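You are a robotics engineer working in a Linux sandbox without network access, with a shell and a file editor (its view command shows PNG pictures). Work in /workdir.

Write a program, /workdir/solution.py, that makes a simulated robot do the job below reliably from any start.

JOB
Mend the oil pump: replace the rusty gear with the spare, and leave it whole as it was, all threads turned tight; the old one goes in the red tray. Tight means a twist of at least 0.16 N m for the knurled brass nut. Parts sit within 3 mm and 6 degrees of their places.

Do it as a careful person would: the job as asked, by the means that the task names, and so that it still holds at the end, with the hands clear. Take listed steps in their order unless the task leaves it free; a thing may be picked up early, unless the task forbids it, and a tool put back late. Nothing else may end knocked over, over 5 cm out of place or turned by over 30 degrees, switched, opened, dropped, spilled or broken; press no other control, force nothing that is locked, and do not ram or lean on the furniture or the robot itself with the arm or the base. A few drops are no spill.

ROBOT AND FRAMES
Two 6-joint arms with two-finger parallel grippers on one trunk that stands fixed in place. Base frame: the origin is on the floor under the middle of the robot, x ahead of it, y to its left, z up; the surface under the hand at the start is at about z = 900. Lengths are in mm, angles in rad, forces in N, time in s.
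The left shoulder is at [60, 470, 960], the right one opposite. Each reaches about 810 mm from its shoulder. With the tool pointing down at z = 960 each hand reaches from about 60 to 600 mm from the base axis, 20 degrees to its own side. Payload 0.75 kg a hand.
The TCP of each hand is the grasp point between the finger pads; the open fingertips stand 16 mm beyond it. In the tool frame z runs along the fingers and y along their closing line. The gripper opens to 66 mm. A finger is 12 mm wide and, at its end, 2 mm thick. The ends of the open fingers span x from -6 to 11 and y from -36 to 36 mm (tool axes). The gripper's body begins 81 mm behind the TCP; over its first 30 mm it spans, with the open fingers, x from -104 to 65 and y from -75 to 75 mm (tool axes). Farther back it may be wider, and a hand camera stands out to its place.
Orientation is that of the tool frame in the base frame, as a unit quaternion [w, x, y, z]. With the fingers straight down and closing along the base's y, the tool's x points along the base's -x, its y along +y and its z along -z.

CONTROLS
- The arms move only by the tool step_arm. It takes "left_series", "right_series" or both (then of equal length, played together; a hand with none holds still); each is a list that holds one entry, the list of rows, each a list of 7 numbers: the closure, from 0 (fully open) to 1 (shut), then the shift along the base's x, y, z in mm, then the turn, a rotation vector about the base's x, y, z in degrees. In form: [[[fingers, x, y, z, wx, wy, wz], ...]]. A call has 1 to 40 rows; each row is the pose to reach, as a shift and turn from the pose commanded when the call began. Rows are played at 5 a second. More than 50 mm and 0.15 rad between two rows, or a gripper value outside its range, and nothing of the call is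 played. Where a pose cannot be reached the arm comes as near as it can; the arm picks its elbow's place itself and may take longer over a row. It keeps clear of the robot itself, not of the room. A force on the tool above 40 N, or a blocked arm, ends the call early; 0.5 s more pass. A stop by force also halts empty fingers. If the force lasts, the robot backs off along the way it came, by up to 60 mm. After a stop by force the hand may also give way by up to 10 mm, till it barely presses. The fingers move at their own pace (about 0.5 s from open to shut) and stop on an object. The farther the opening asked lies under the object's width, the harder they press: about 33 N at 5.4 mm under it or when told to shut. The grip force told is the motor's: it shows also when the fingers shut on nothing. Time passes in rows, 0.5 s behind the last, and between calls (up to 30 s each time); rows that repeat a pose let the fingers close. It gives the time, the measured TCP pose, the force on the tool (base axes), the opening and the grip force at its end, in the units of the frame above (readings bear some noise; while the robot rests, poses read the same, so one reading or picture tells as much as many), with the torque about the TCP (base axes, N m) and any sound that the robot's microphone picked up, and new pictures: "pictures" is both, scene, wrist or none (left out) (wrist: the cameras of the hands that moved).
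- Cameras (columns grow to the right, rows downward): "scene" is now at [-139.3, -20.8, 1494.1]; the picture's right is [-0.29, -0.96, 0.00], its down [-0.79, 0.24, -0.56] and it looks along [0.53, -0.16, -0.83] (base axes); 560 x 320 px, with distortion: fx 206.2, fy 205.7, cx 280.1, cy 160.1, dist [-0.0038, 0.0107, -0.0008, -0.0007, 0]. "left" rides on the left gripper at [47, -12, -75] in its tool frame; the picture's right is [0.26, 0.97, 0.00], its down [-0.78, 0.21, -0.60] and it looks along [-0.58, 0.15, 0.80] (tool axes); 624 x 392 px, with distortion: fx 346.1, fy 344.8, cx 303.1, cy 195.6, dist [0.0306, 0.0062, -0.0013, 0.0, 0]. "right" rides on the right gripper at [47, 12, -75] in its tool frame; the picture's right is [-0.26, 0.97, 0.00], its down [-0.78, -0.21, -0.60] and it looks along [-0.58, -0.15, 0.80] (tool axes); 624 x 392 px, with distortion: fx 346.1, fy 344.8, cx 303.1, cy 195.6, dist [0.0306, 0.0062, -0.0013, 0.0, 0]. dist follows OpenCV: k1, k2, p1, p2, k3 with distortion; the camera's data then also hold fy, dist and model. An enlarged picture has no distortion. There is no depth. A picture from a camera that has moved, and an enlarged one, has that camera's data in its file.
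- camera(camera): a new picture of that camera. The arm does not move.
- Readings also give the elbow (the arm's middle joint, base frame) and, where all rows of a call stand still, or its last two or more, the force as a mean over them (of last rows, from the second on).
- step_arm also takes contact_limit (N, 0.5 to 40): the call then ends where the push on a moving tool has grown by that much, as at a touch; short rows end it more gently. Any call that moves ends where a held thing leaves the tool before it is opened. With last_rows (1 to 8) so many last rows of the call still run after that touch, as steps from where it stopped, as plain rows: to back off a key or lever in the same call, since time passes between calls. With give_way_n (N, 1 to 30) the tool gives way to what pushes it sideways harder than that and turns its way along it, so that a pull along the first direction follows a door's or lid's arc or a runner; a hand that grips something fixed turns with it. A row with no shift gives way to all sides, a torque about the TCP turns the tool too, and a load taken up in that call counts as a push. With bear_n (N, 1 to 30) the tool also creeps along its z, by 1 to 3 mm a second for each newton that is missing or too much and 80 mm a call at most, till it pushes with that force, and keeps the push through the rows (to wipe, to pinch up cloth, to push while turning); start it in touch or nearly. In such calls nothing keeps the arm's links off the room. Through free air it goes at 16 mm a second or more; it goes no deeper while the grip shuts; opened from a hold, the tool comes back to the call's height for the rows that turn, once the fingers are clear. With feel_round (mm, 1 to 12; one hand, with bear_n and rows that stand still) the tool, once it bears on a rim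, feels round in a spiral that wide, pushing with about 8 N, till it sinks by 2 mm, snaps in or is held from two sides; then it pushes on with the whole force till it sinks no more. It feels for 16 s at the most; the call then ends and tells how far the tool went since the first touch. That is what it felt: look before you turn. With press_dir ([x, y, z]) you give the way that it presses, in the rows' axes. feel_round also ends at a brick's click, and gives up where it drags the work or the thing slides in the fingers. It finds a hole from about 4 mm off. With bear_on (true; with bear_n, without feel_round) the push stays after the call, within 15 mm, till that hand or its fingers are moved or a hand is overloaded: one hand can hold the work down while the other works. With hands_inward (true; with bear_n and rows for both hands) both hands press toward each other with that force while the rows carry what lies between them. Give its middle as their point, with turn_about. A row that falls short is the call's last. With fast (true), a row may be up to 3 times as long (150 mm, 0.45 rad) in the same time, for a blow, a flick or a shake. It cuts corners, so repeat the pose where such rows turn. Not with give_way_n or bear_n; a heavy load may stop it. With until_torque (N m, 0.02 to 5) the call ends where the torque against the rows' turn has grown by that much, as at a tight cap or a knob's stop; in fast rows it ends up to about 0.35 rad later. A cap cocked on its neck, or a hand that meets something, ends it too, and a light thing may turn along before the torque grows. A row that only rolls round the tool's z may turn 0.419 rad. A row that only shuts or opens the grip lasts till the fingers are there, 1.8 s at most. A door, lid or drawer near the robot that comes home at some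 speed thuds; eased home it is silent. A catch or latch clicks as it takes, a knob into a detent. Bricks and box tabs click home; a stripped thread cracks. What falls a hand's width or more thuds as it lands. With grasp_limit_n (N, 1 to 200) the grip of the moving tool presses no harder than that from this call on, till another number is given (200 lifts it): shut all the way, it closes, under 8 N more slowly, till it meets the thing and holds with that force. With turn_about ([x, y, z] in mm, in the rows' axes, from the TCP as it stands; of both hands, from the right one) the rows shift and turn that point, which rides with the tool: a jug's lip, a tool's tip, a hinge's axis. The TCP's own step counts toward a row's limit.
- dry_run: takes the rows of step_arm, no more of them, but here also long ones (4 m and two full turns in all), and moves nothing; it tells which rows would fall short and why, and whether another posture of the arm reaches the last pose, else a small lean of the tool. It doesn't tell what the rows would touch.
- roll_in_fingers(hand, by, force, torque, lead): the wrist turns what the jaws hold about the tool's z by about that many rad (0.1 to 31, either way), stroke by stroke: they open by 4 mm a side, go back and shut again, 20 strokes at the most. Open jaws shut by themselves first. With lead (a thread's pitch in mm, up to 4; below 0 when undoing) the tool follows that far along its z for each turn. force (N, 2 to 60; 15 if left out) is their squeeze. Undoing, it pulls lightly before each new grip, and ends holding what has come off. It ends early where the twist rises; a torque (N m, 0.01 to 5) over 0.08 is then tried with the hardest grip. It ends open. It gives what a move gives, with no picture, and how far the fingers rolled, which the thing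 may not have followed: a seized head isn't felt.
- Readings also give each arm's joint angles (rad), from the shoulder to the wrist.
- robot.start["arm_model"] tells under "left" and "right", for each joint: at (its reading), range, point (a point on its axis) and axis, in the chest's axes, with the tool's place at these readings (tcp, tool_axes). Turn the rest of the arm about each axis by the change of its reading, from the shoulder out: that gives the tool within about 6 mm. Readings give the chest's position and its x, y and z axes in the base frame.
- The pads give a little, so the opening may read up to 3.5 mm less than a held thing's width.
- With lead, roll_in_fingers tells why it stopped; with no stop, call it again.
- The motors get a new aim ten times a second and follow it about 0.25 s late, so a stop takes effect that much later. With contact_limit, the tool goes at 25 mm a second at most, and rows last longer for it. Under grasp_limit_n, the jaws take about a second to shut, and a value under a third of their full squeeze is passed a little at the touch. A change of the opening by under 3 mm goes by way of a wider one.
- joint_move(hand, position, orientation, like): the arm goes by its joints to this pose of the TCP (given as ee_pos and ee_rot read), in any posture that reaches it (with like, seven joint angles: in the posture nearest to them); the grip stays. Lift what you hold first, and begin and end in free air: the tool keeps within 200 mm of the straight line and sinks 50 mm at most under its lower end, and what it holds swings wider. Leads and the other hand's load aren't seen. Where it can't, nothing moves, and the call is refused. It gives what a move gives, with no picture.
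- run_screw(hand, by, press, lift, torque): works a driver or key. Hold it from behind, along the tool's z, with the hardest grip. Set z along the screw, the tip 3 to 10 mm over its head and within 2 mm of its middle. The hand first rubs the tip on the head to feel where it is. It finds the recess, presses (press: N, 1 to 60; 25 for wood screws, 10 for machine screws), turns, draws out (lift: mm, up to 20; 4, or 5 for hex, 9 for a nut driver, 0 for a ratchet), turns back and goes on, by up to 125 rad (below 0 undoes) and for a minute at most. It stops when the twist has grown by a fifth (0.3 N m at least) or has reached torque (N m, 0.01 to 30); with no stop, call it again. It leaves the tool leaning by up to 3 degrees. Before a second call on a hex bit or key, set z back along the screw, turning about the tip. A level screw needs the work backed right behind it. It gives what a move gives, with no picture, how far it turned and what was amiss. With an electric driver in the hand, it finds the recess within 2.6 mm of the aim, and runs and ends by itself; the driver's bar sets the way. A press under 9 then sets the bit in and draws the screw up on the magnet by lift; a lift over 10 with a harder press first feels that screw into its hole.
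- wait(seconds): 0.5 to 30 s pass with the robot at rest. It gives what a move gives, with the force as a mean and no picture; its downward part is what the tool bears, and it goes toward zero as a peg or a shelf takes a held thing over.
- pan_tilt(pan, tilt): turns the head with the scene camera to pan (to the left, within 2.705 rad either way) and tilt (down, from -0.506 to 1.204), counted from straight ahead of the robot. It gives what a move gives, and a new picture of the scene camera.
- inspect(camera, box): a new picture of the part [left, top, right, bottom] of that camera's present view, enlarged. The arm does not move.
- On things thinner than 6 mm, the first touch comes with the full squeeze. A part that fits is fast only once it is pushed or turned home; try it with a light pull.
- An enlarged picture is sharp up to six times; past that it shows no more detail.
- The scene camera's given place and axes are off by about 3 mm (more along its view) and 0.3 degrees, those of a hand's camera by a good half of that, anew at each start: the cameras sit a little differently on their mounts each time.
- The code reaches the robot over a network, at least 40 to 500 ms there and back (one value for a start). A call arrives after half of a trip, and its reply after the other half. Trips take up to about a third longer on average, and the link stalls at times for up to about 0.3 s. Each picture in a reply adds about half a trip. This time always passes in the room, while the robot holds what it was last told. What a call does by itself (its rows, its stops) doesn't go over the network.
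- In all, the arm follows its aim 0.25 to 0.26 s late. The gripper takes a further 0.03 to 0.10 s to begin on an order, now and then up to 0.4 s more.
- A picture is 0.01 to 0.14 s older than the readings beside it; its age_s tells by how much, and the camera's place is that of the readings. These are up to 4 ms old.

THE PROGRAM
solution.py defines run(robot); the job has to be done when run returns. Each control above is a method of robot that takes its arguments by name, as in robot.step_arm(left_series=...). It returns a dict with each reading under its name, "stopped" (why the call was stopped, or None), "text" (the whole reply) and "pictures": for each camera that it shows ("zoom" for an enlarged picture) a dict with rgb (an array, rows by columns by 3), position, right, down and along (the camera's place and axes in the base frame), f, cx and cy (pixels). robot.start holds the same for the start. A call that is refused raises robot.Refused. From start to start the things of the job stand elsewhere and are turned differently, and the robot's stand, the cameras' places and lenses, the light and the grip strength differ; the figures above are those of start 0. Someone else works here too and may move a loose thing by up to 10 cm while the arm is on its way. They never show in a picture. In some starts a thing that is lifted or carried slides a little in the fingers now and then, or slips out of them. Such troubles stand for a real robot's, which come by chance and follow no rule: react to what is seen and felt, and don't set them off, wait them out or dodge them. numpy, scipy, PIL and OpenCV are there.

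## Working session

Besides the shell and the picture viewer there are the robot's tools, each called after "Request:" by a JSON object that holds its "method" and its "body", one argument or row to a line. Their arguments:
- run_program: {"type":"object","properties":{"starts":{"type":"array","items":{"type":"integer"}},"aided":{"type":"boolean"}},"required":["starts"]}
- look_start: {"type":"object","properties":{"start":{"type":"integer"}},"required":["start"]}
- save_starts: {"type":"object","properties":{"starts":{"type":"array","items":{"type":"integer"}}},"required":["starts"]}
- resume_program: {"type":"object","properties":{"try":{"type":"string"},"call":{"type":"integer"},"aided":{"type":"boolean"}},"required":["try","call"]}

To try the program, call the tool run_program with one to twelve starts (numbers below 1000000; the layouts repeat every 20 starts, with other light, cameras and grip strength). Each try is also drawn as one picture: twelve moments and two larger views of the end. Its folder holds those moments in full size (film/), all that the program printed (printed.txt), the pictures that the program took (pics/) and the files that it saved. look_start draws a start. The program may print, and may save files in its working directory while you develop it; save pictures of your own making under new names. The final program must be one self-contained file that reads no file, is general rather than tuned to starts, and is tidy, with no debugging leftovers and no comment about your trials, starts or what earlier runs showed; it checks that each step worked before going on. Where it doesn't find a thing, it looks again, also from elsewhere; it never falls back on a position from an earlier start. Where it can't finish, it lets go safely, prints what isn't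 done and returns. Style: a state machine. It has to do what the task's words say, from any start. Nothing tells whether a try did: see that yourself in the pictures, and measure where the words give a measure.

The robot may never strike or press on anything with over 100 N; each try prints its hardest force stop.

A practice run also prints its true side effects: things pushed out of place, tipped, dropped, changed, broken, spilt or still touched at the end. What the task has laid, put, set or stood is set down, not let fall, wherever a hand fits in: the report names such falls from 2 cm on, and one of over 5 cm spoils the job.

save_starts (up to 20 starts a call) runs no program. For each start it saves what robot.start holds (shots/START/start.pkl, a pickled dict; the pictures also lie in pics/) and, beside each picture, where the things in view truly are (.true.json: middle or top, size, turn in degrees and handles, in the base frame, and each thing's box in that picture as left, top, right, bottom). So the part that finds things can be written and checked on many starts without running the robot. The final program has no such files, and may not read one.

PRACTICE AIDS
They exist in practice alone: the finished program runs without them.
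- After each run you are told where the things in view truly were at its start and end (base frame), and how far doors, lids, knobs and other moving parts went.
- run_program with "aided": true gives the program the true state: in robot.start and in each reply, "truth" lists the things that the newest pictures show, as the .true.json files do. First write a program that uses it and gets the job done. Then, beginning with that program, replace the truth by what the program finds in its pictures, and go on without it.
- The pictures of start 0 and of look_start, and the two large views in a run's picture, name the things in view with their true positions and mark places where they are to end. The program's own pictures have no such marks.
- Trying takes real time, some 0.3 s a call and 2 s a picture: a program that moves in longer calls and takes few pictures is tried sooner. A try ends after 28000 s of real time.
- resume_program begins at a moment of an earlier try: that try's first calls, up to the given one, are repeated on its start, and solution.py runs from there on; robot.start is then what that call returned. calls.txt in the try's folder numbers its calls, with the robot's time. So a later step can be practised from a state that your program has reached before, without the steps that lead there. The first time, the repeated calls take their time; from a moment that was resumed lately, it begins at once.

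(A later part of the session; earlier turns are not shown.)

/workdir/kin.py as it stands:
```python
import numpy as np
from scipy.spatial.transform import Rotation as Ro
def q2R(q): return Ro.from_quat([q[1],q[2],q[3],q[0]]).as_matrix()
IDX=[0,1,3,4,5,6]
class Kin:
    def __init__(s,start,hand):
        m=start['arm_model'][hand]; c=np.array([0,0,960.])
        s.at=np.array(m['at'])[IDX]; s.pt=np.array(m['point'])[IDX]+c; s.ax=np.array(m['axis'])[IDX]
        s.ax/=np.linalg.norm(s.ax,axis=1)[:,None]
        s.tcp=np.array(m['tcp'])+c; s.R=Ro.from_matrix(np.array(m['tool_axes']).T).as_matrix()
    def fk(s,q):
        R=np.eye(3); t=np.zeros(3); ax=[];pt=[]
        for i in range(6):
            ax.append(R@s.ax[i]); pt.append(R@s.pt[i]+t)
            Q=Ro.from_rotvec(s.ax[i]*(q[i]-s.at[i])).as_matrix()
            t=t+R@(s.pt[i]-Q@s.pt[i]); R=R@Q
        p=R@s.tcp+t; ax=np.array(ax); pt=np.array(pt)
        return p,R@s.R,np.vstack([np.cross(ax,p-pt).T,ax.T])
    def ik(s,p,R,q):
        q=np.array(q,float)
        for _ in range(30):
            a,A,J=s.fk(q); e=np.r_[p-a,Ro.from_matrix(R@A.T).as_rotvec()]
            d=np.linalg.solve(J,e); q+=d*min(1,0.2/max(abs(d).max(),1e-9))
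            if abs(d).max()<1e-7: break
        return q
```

View /workdir/v/a.png

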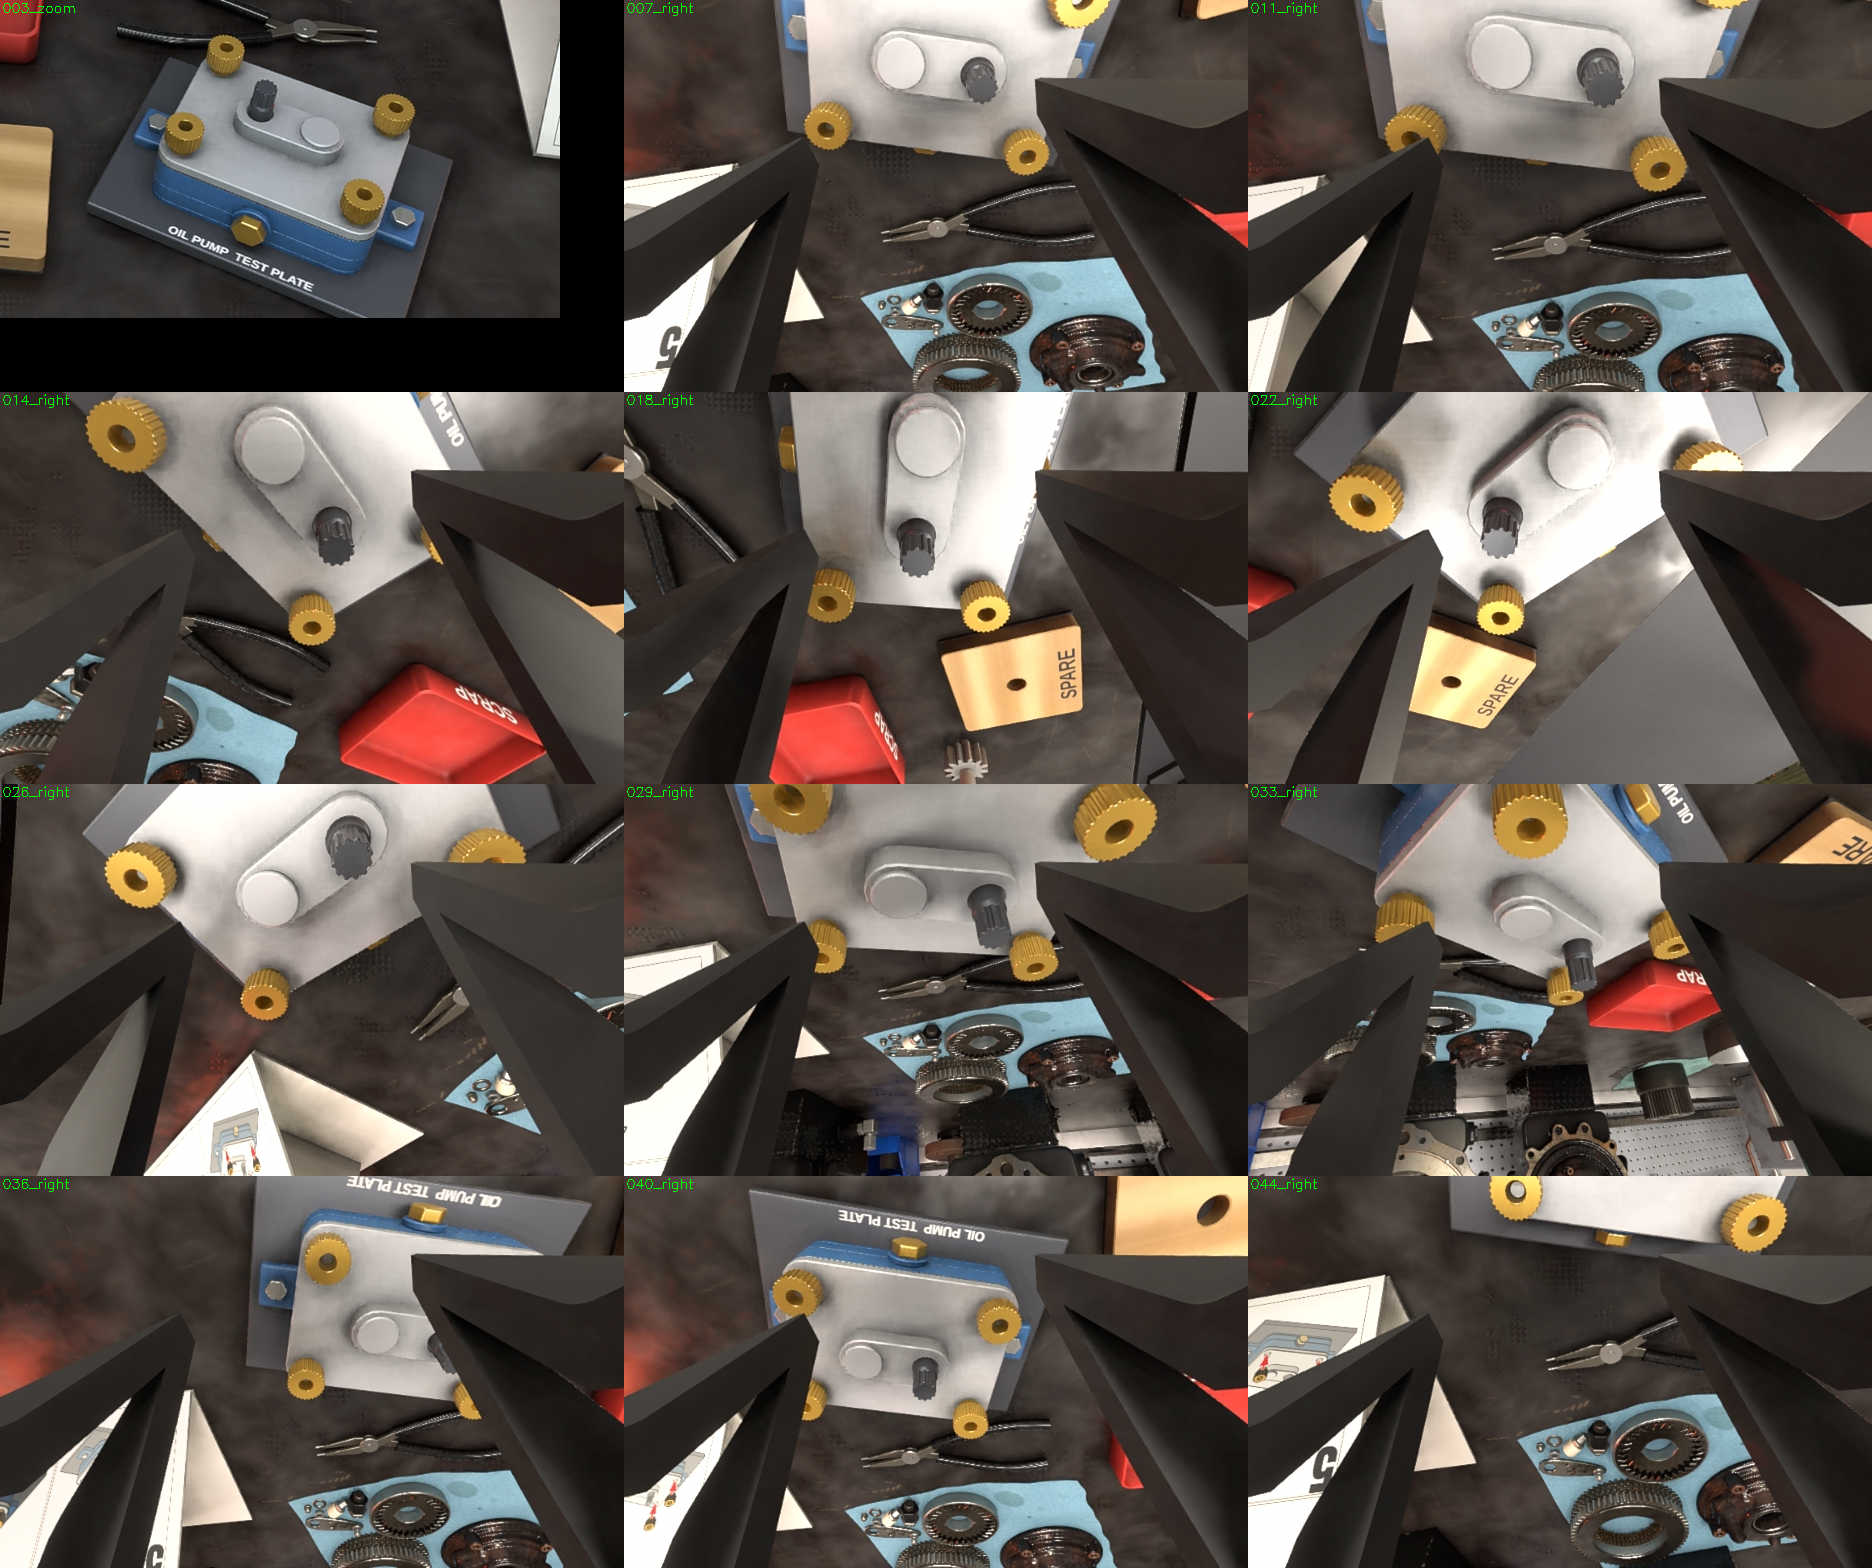

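View /workdir/v/b.png

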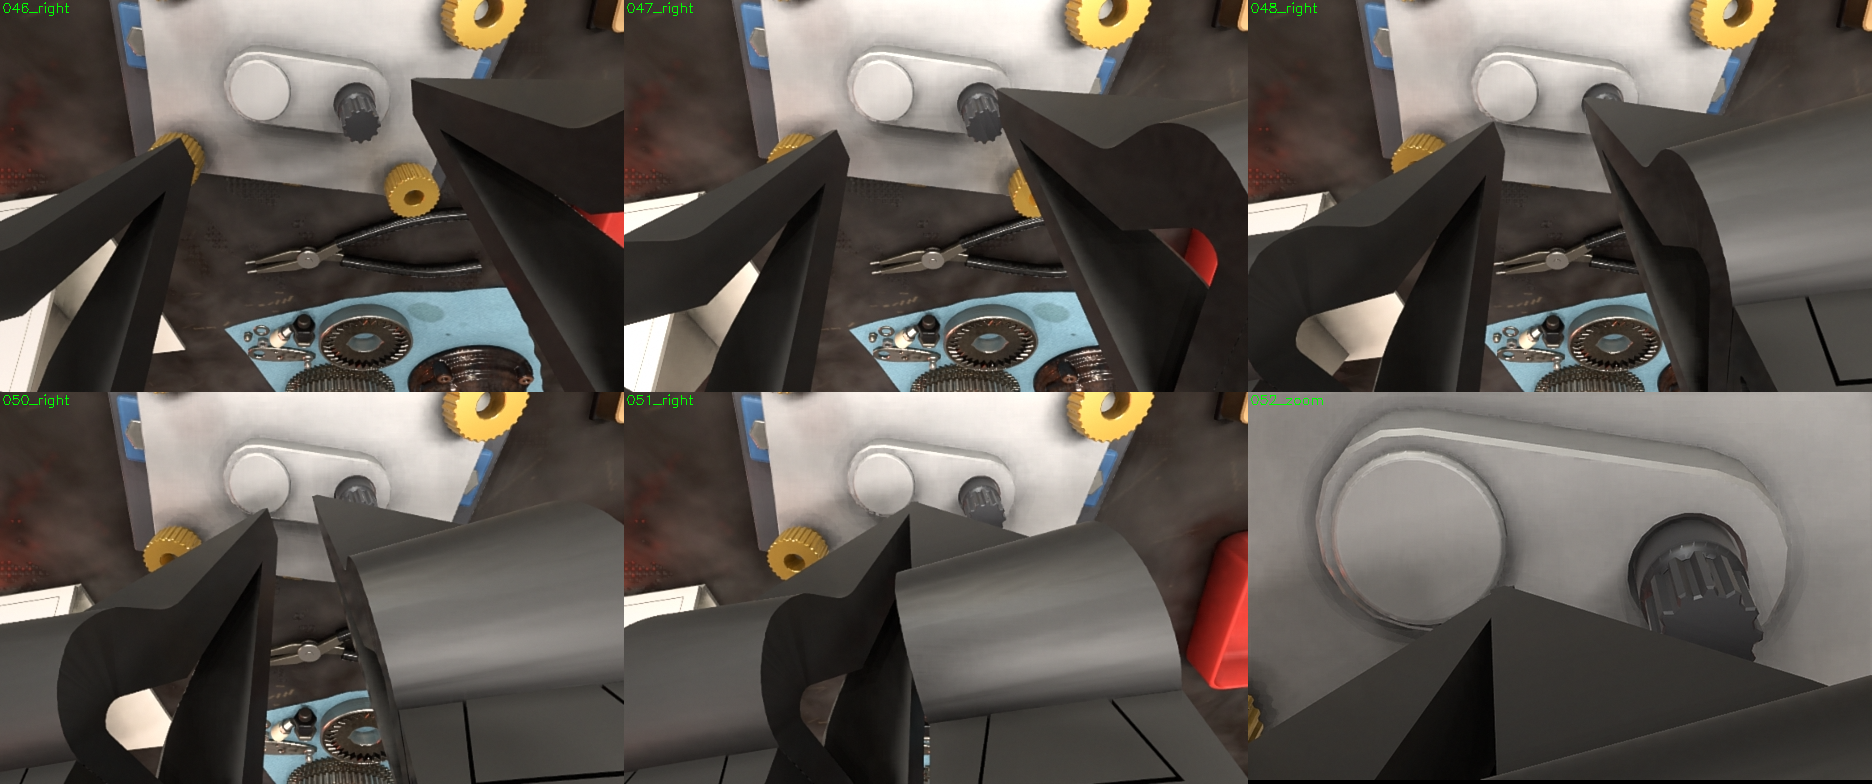

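```bash
cd /workdir; cat > crop.py <<'E'
import sys,cv2,numpy as np
# crop.py out cols  file:x0,y0,x1,y1,scale[,gamma] ...
out=sys.argv[1]; n=int(sys.argv[2]); ims=[]
for a in sys.argv[3:]:
    f,b=a.split(':'); b=[float(x) for x in b.split(',')]; x0,y0,x1,y1=map(int,b[:4]); s=b[4]
    im=cv2.imread(f)[y0:y1,x0:x1]
    if len(b)>5: im=(255*(im/255.)**b[5]).astype(np.uint8)
    im=cv2.resize(im,None,fx=s,fy=s,interpolation=cv2.INTER_CUBIC)
    st=50 if s<2.5 else 20
    for x in range((x0+st-1)//st*st,x1,st):
        X=int((x-x0+.5)*s); cv2.line(im,(X,0),(X,6),(0,255,0),1); cv2.putText(im,str(x),(X-10,17),0,.35,(0,255,0),1)
        for y in range((y0+st-1)//st*st,y1,st): cv2.circle(im,(X,int((y-y0+.5)*s)),1,(0,255,0),-1)
    for y in range((y0+st-1)//st*st,y1,st):
        Y=int((y-y0+.5)*s); cv2.putText(im,str(y),(0,Y+4),0,.35,(0,255,0),1)
    ims.append(im)
H=max(i.shape[0] for i in ims); W=max(i.shape[1] for i in ims)
ims=[cv2.copyMakeBorder(i,0,H-i.shape[0],0,W-i.shape[1],cv2.BORDER_CONSTANT) for i in ims]
while len(ims)%n: ims.append(ims[0]*0)
cv2.imwrite(out,np.vstack([np.hstack(ims[i:i+n]) for i in range(0,len(ims),n)]))
E
P=runs/005_start3/pics; python3 crop.py v/a.png 2 $P/046_right.png:120,60,480,200,2.5,.6 $P/047_right.png:120,60,480,200,2.5,.6 $P/048_right.png:120,60,480,200,2.5,.6 $P/050_right.png:120,60,480,200,2.5,.6 $P/003_zoom.png:130,20,430,290,3,.8 $P/029_right.png:360,0,560,200,4,.8
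python3 -c "
import pickle
L=pickle.load(open('runs/005_start3/log.pkl','rb'))
for n,k,r in L:
    if n=='step_arm' and 'pictures' in k: print(r['right_gripper_width'],r['right_gripper_force'])
print(L[0][2]['truth'][0])
"; cat $P/046_right.json; python3 -c "
import pickle,numpy as np
from kin import *
for s in range(6):
  d=pickle.load(open(f'shots/{s}/start.pkl','rb'))
  for h in ('left','right'):
    p=d['pictures'][h]; R=q2R(d[h+'_ee_rot']); print(h,(R.T@(p['position']-d[h+'_ee_pos'])).round(1),(R.T@p['along']).round(3),(R.T@p['right']).round(3),p['f'],p['cx'],p['cy'],p['dist'])
"
```

```text
65.8 0.0
46.0 0.1
26.0 0.1
13.0 0.1
0.1 25.6
{'name': 'oil pump body', 'centre': [362.0, -137.0, 932.0], 'size': [190.0, 140.0, 64.0], 'yaw': -112.0, 'tilt': 0, 'foot_top_z': [900.0, 964.0]}
{"position": [313.2, -124.0, 1095.3], "right": [0.2502, 0.9682, -0.0098], "down": [0.7785, -0.1952, 0.5965], "along": [0.5756, -0.1569, -0.8025], "f": 346.1, "cx": 303.1, "cy": 195.6, "fy": 344.8, "dist": [0.0306, 0.0062, -0.0013, 0.0, 0], "model": "radial", "age_s": 0.029}left [ 47.9 -13.  -76.5] [-0.576  0.153  0.803] [ 0.257  0.966 -0.   ] 346.1 303.1 195.6 [ 0.0306  0.0062 -0.0013  0.      0.    ]
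right [ 46.8  12.7 -76.1] [-0.575 -0.153  0.804] [-0.257  0.966  0.   ] 346.1 303.1 195.6 [ 0.0306  0.0062 -0.0013  0.      0.    ]
left [ 47.  -12.  -76.4] [-0.576  0.153  0.803] [ 0.257  0.967 -0.   ] 346.1 303.1 195.6 [ 0.0306  0.0062 -0.0013  0.      0.    ]
right [ 47.6  12.2 -75.9] [-0.577 -0.154  0.803] [-0.257  0.966  0.   ] 346.1 303.1 195.6 [ 0.0306  0.0062 -0.0013  0.      0.    ]
left [ 47.5 -12.3 -76.4] [-0.576  0.152  0.803] [0.256 0.967 0.001] 346.1 303.1 195.6 [ 0.0306  0.0062 -0.0013  0.      0.    ]
right [ 46.5  12.6 -75.8] [-0.576 -0.153  0.803] [-0.257  0.967  0.   ] 346.1 303.1 195.6 [ 0.0306  0.0062 -0.0013  0.      0.    ]
left [ 46.6 -13.  -76.7] [-0.577  0.153  0.802] [0.256 0.967 0.   ] 346.1 303.1 195.6 [ 0.0306  0.0062 -0.0013  0.      0.    ]
right [ 47.7  12.7 -76. ] [-0.578 -0.154  0.802] [-0.257  0.967  0.001] 346.1 303.1 195.6 [ 0.0306  0.0062 -0.0013  0.      0.    ]
left [ 46.7 -12.4 -76.5] [-0.578  0.151  0.802] [0.254 0.967 0.001] 346.1 303.1 195.6 [ 0.0306  0.0062 -0.0013  0.      0.    ]
right [ 47.6  12.3 -75.9] [-0.576 -0.153  0.803] [-0.258  0.966 -0.001] 346.1 303.1 195.6 [ 0.0306  0.0062 -0.0013  0.      0.    ]
left [ 47.7 -12.8 -76.8] [-0.577  0.154  0.802] [ 0.256  0.967 -0.001] 346.1 303.1 195.6 [ 0.0306  0.0062 -0.0013  0.      0.    ]
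right [ 46.8  13.  -76. ] [-0.575 -0.153  0.803] [-0.256  0.967  0.001] 346.1 303.1 195.6 [ 0.0306  0.0062 -0.0013  0.      0.    ]
```

View /workdir/v/a.png

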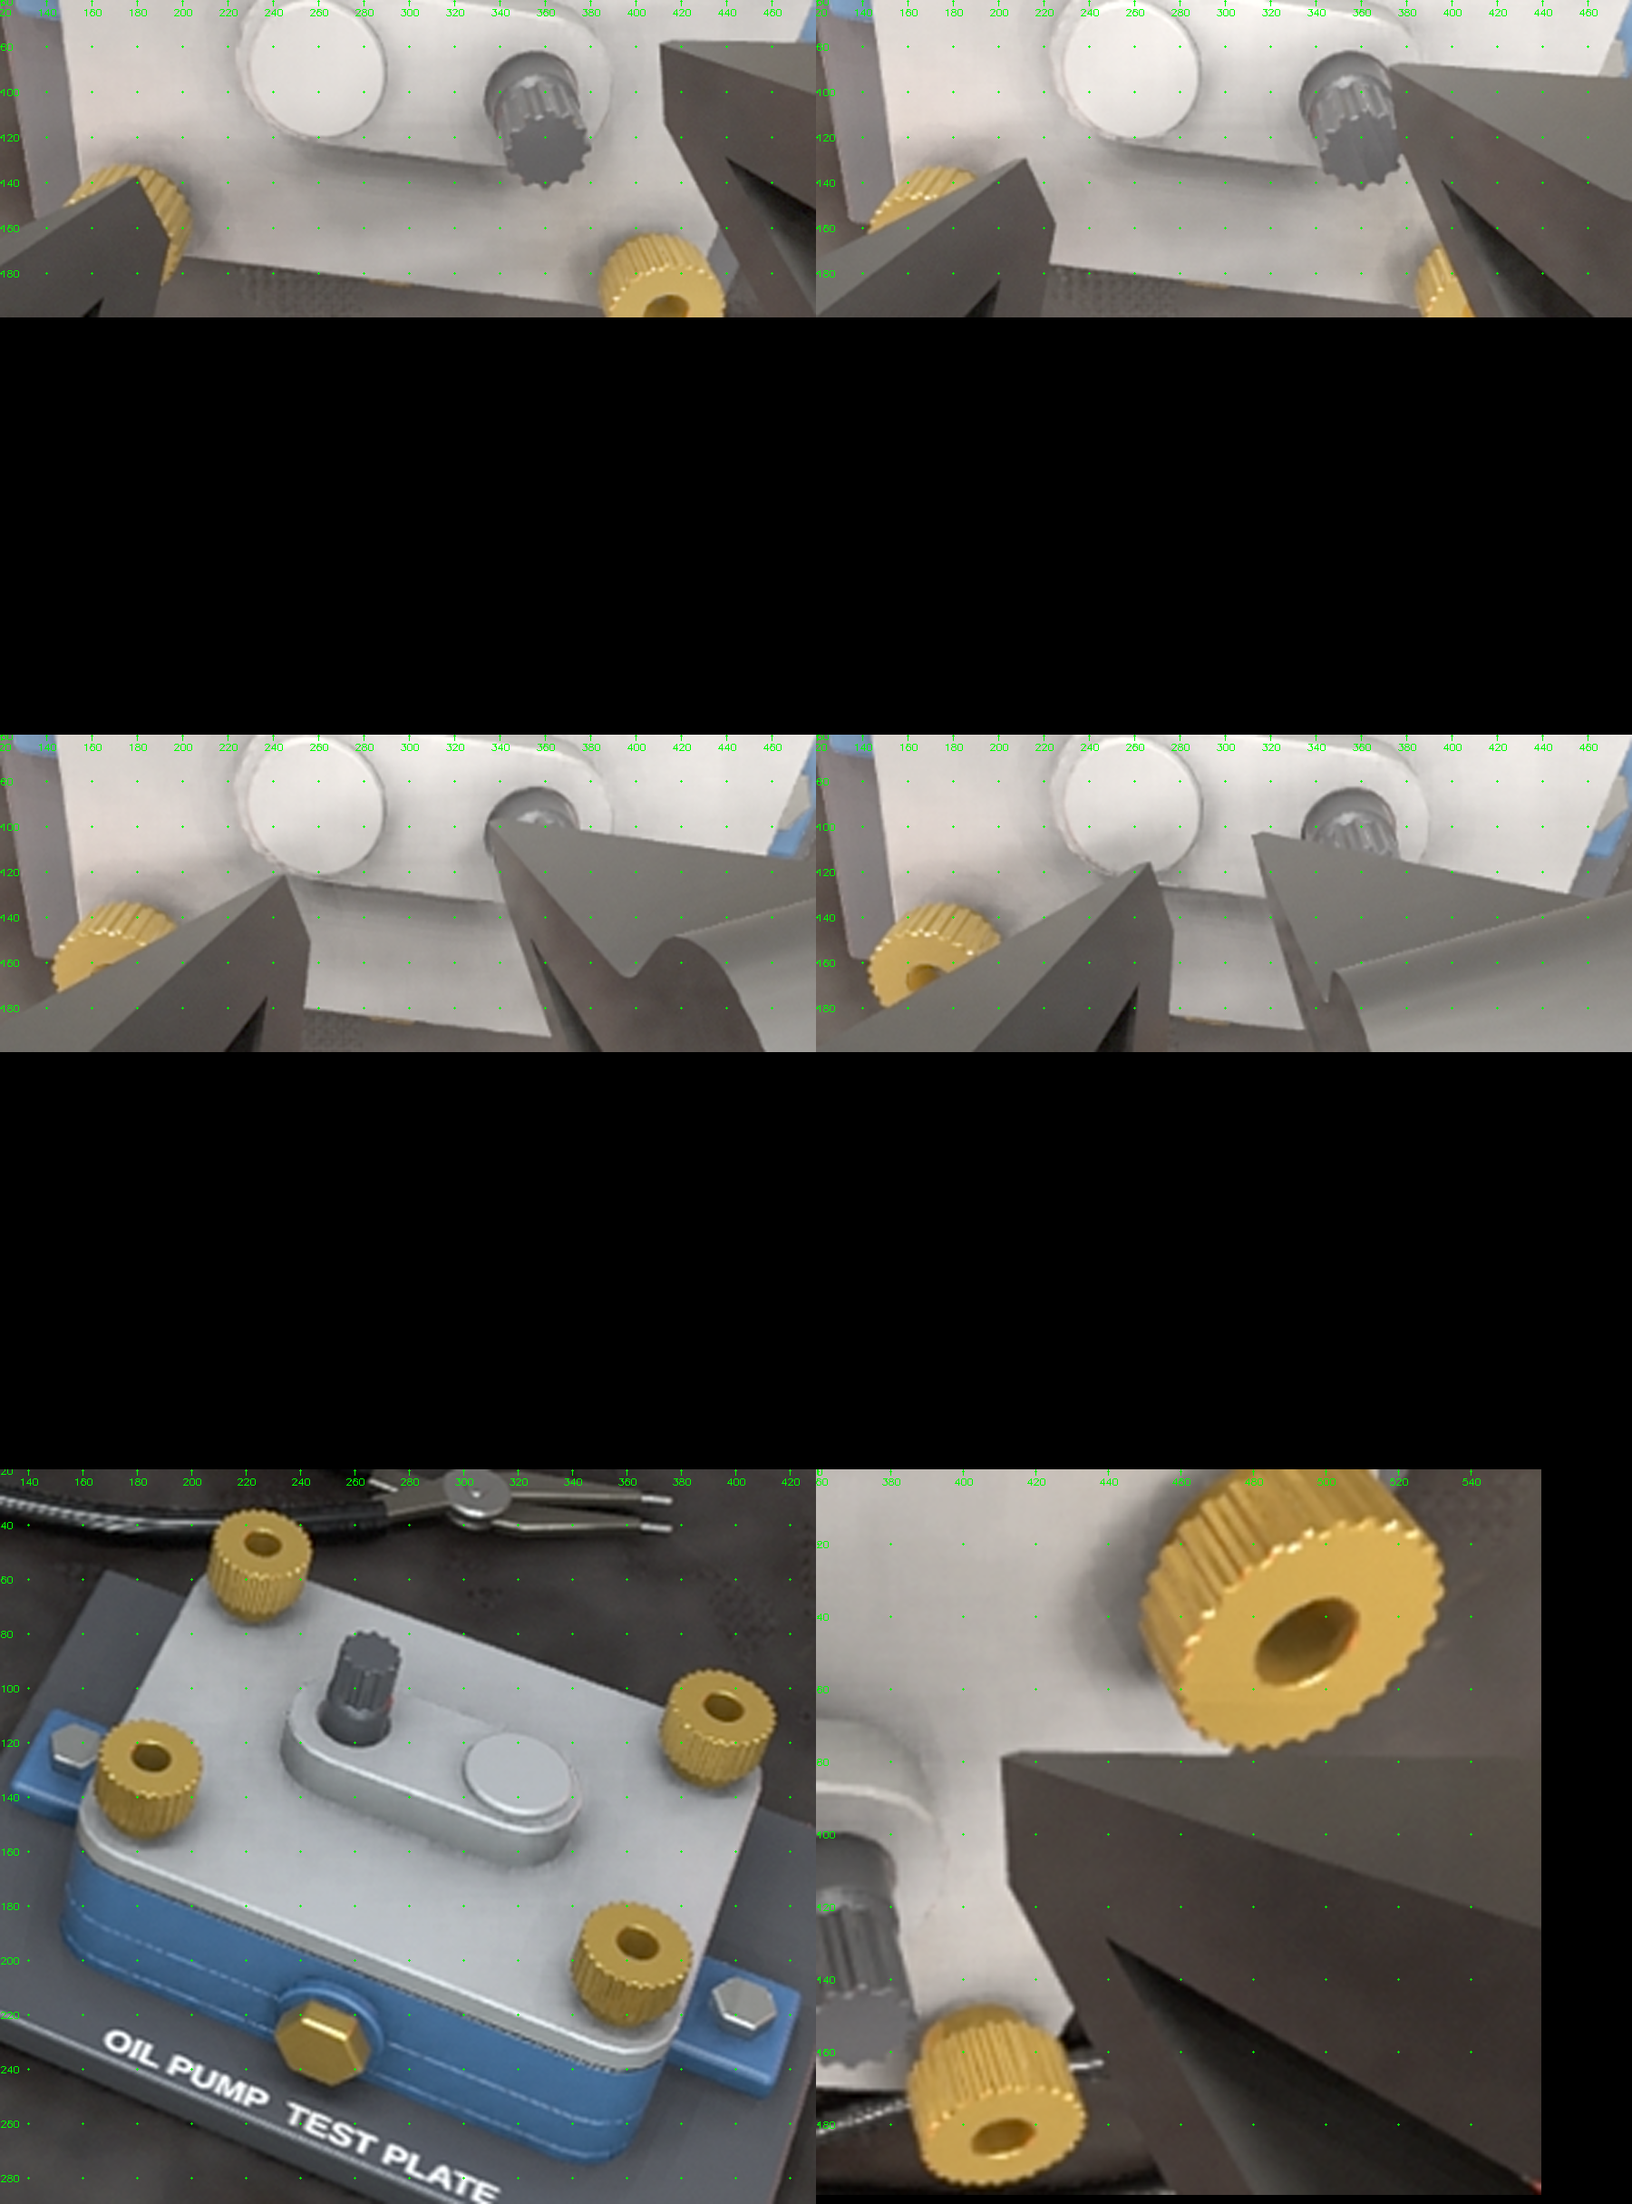

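```bash
cd /workdir; cat > an3.py <<'E'
import pickle,cv2
from kin import *
from scipy.optimize import least_squares
np.set_printoptions(precision=2,suppress=True,linewidth=200)
for run in ('005_start3','005_start12'):
  L=pickle.load(open(f'runs/{run}/log.pkl','rb'))
  o=[]
  for n,k,r in L:
    if 'right' in r.get('pictures',{}) and 't' in r:
        p=r['pictures']['right']; R=q2R(r['right_ee_rot']); Rc=np.array([p['right'],p['down'],p['along']]).T
        o.append(np.r_[R.T@(p['position']-r['right_ee_pos']),(R.T@Rc).ravel()]); print(o[-1][:3],(o[-1][3:]*100))
Rc=Ro.from_matrix(np.mean(o,0)[3:].reshape(3,3)).as_matrix(); c=np.array([47.3,12.6,-76])
print(Rc.round(4).tolist())
Km=np.array([[346.1,0,303.1],[0,344.8,195.6],[0,0,1]]); dist=np.array([0.0306,0.0062,-0.0013,0,0])
def ray(u): return Rc@np.r_[cv2.undistortPoints(np.array([[u]],float),Km,dist).ravel(),1]
def tri(sg,obs):
    def f(P):
        o=[]
        for w,u in obs:
            X=Rc.T@(P*[1,sg,1]+[0,sg*w/2,0]-c); r=Rc.T@ray(u); o+=list((X[:2]/X[2]-r[:2])*346)
        return o
    s=least_squares(f,[0,0,0.]); print(s.x,s.fun)
tri(1,[(65.8,(410.5,79)),(46,(372.5,88.5)),(26,(334.5,98)),(13,(311.5,103.5))])
tri(-1,[(65.8,(181,137)),(46,(212,129)),(26,(246,121)),(13,(267,115.5))])
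tri(-1,[(65.8,(194,164)),(46,(225.5,157)),(26,(256.5,150)),(13,(277,146))])
tri(1,[(65.8,(440,128.5)),(46,(396,138.5)),(26,(354,149))])
tri(1,[(65.8,(580,128)),(46,(482,148)),(26,(397,166)),(13,(346,177))])
tri(1,[(46,(540,124)),(26,(417,149)),(13,(348,164))])
tri(1,[(13,(583,110)),(0,(473,128))])
E
python3 an3.py
```

```text
[ 47.73  12.73 -76.05] [-25.66 -77.49 -57.76  96.66 -20.5  -15.43   0.12 -59.78  80.16]
[ 47.83  12.48 -75.91] [-25.6  -77.49 -57.79  96.67 -20.46 -15.39   0.1  -59.8   80.14]
[ 47.65  12.88 -76.01] [-25.79 -77.42 -57.8   96.61 -20.64 -15.46   0.03 -59.83  80.12]
[ 47.55  12.98 -76.02] [-25.8  -77.45 -57.76  96.61 -20.62 -15.51   0.1  -59.8   80.15]
[ 47.9   12.93 -75.95] [-25.81 -77.35 -57.89  96.61 -20.69 -15.44  -0.03 -59.91  80.06]
[ 47.9   13.03 -76.05] [-25.82 -77.38 -57.85  96.61 -20.67 -15.49   0.03 -59.88  80.08]
[ 47.48  12.34 -75.55] [-25.58 -77.5  -57.78  96.67 -20.53 -15.26  -0.04 -59.77  80.18]
[ 47.38  12.68 -75.62] [-25.6  -77.63 -57.61  96.67 -20.48 -15.36   0.13 -59.62  80.29]
[ 47.49  12.43 -75.82] [-25.6  -77.58 -57.66  96.67 -20.61 -15.21  -0.08 -59.64  80.26]
[ 47.43  12.48 -75.88] [-25.6  -77.65 -57.57  96.66 -20.54 -15.31   0.06 -59.58  80.31]
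[ 47.43  12.48 -75.88] [-25.61 -77.6  -57.63  96.67 -20.58 -15.26  -0.02 -59.63  80.28]
[ 47.53  12.68 -75.89] [-25.66 -77.63 -57.59  96.65 -20.6  -15.31   0.01 -59.59  80.31]
[[-0.2561, -0.776, -0.5764], [0.9666, -0.2055, -0.1528], [0.0001, -0.5964, 0.8027]]
[11.75 -0.99 14.54] [-0.02 -0.47 -0.33 -0.04  0.43  0.02 -0.07  0.51]
[11.35  0.82 15.4 ] [-0.16 -0.01  0.52  0.14 -0.61 -0.06  0.25 -0.06]
[ 1.97  0.83 14.91] [ 0.62  0.52 -0.58  0.42 -0.2   0.02  0.17 -0.93]
[ 5.18  0.98 -2.74] [-0.01  0.15  0.17  0.3  -0.16 -0.46]
[ 22.53   5.02 -39.63] [-1.29 -1.    1.7  -0.25  0.41  0.52 -0.79  0.83]
[ 29.7    5.75 -48.19] [-0.8  -1.64  1.32  0.49 -0.5   1.27]
[ 34.09  21.05 -54.42] [-0.74 -3.29  0.77  3.43]
```

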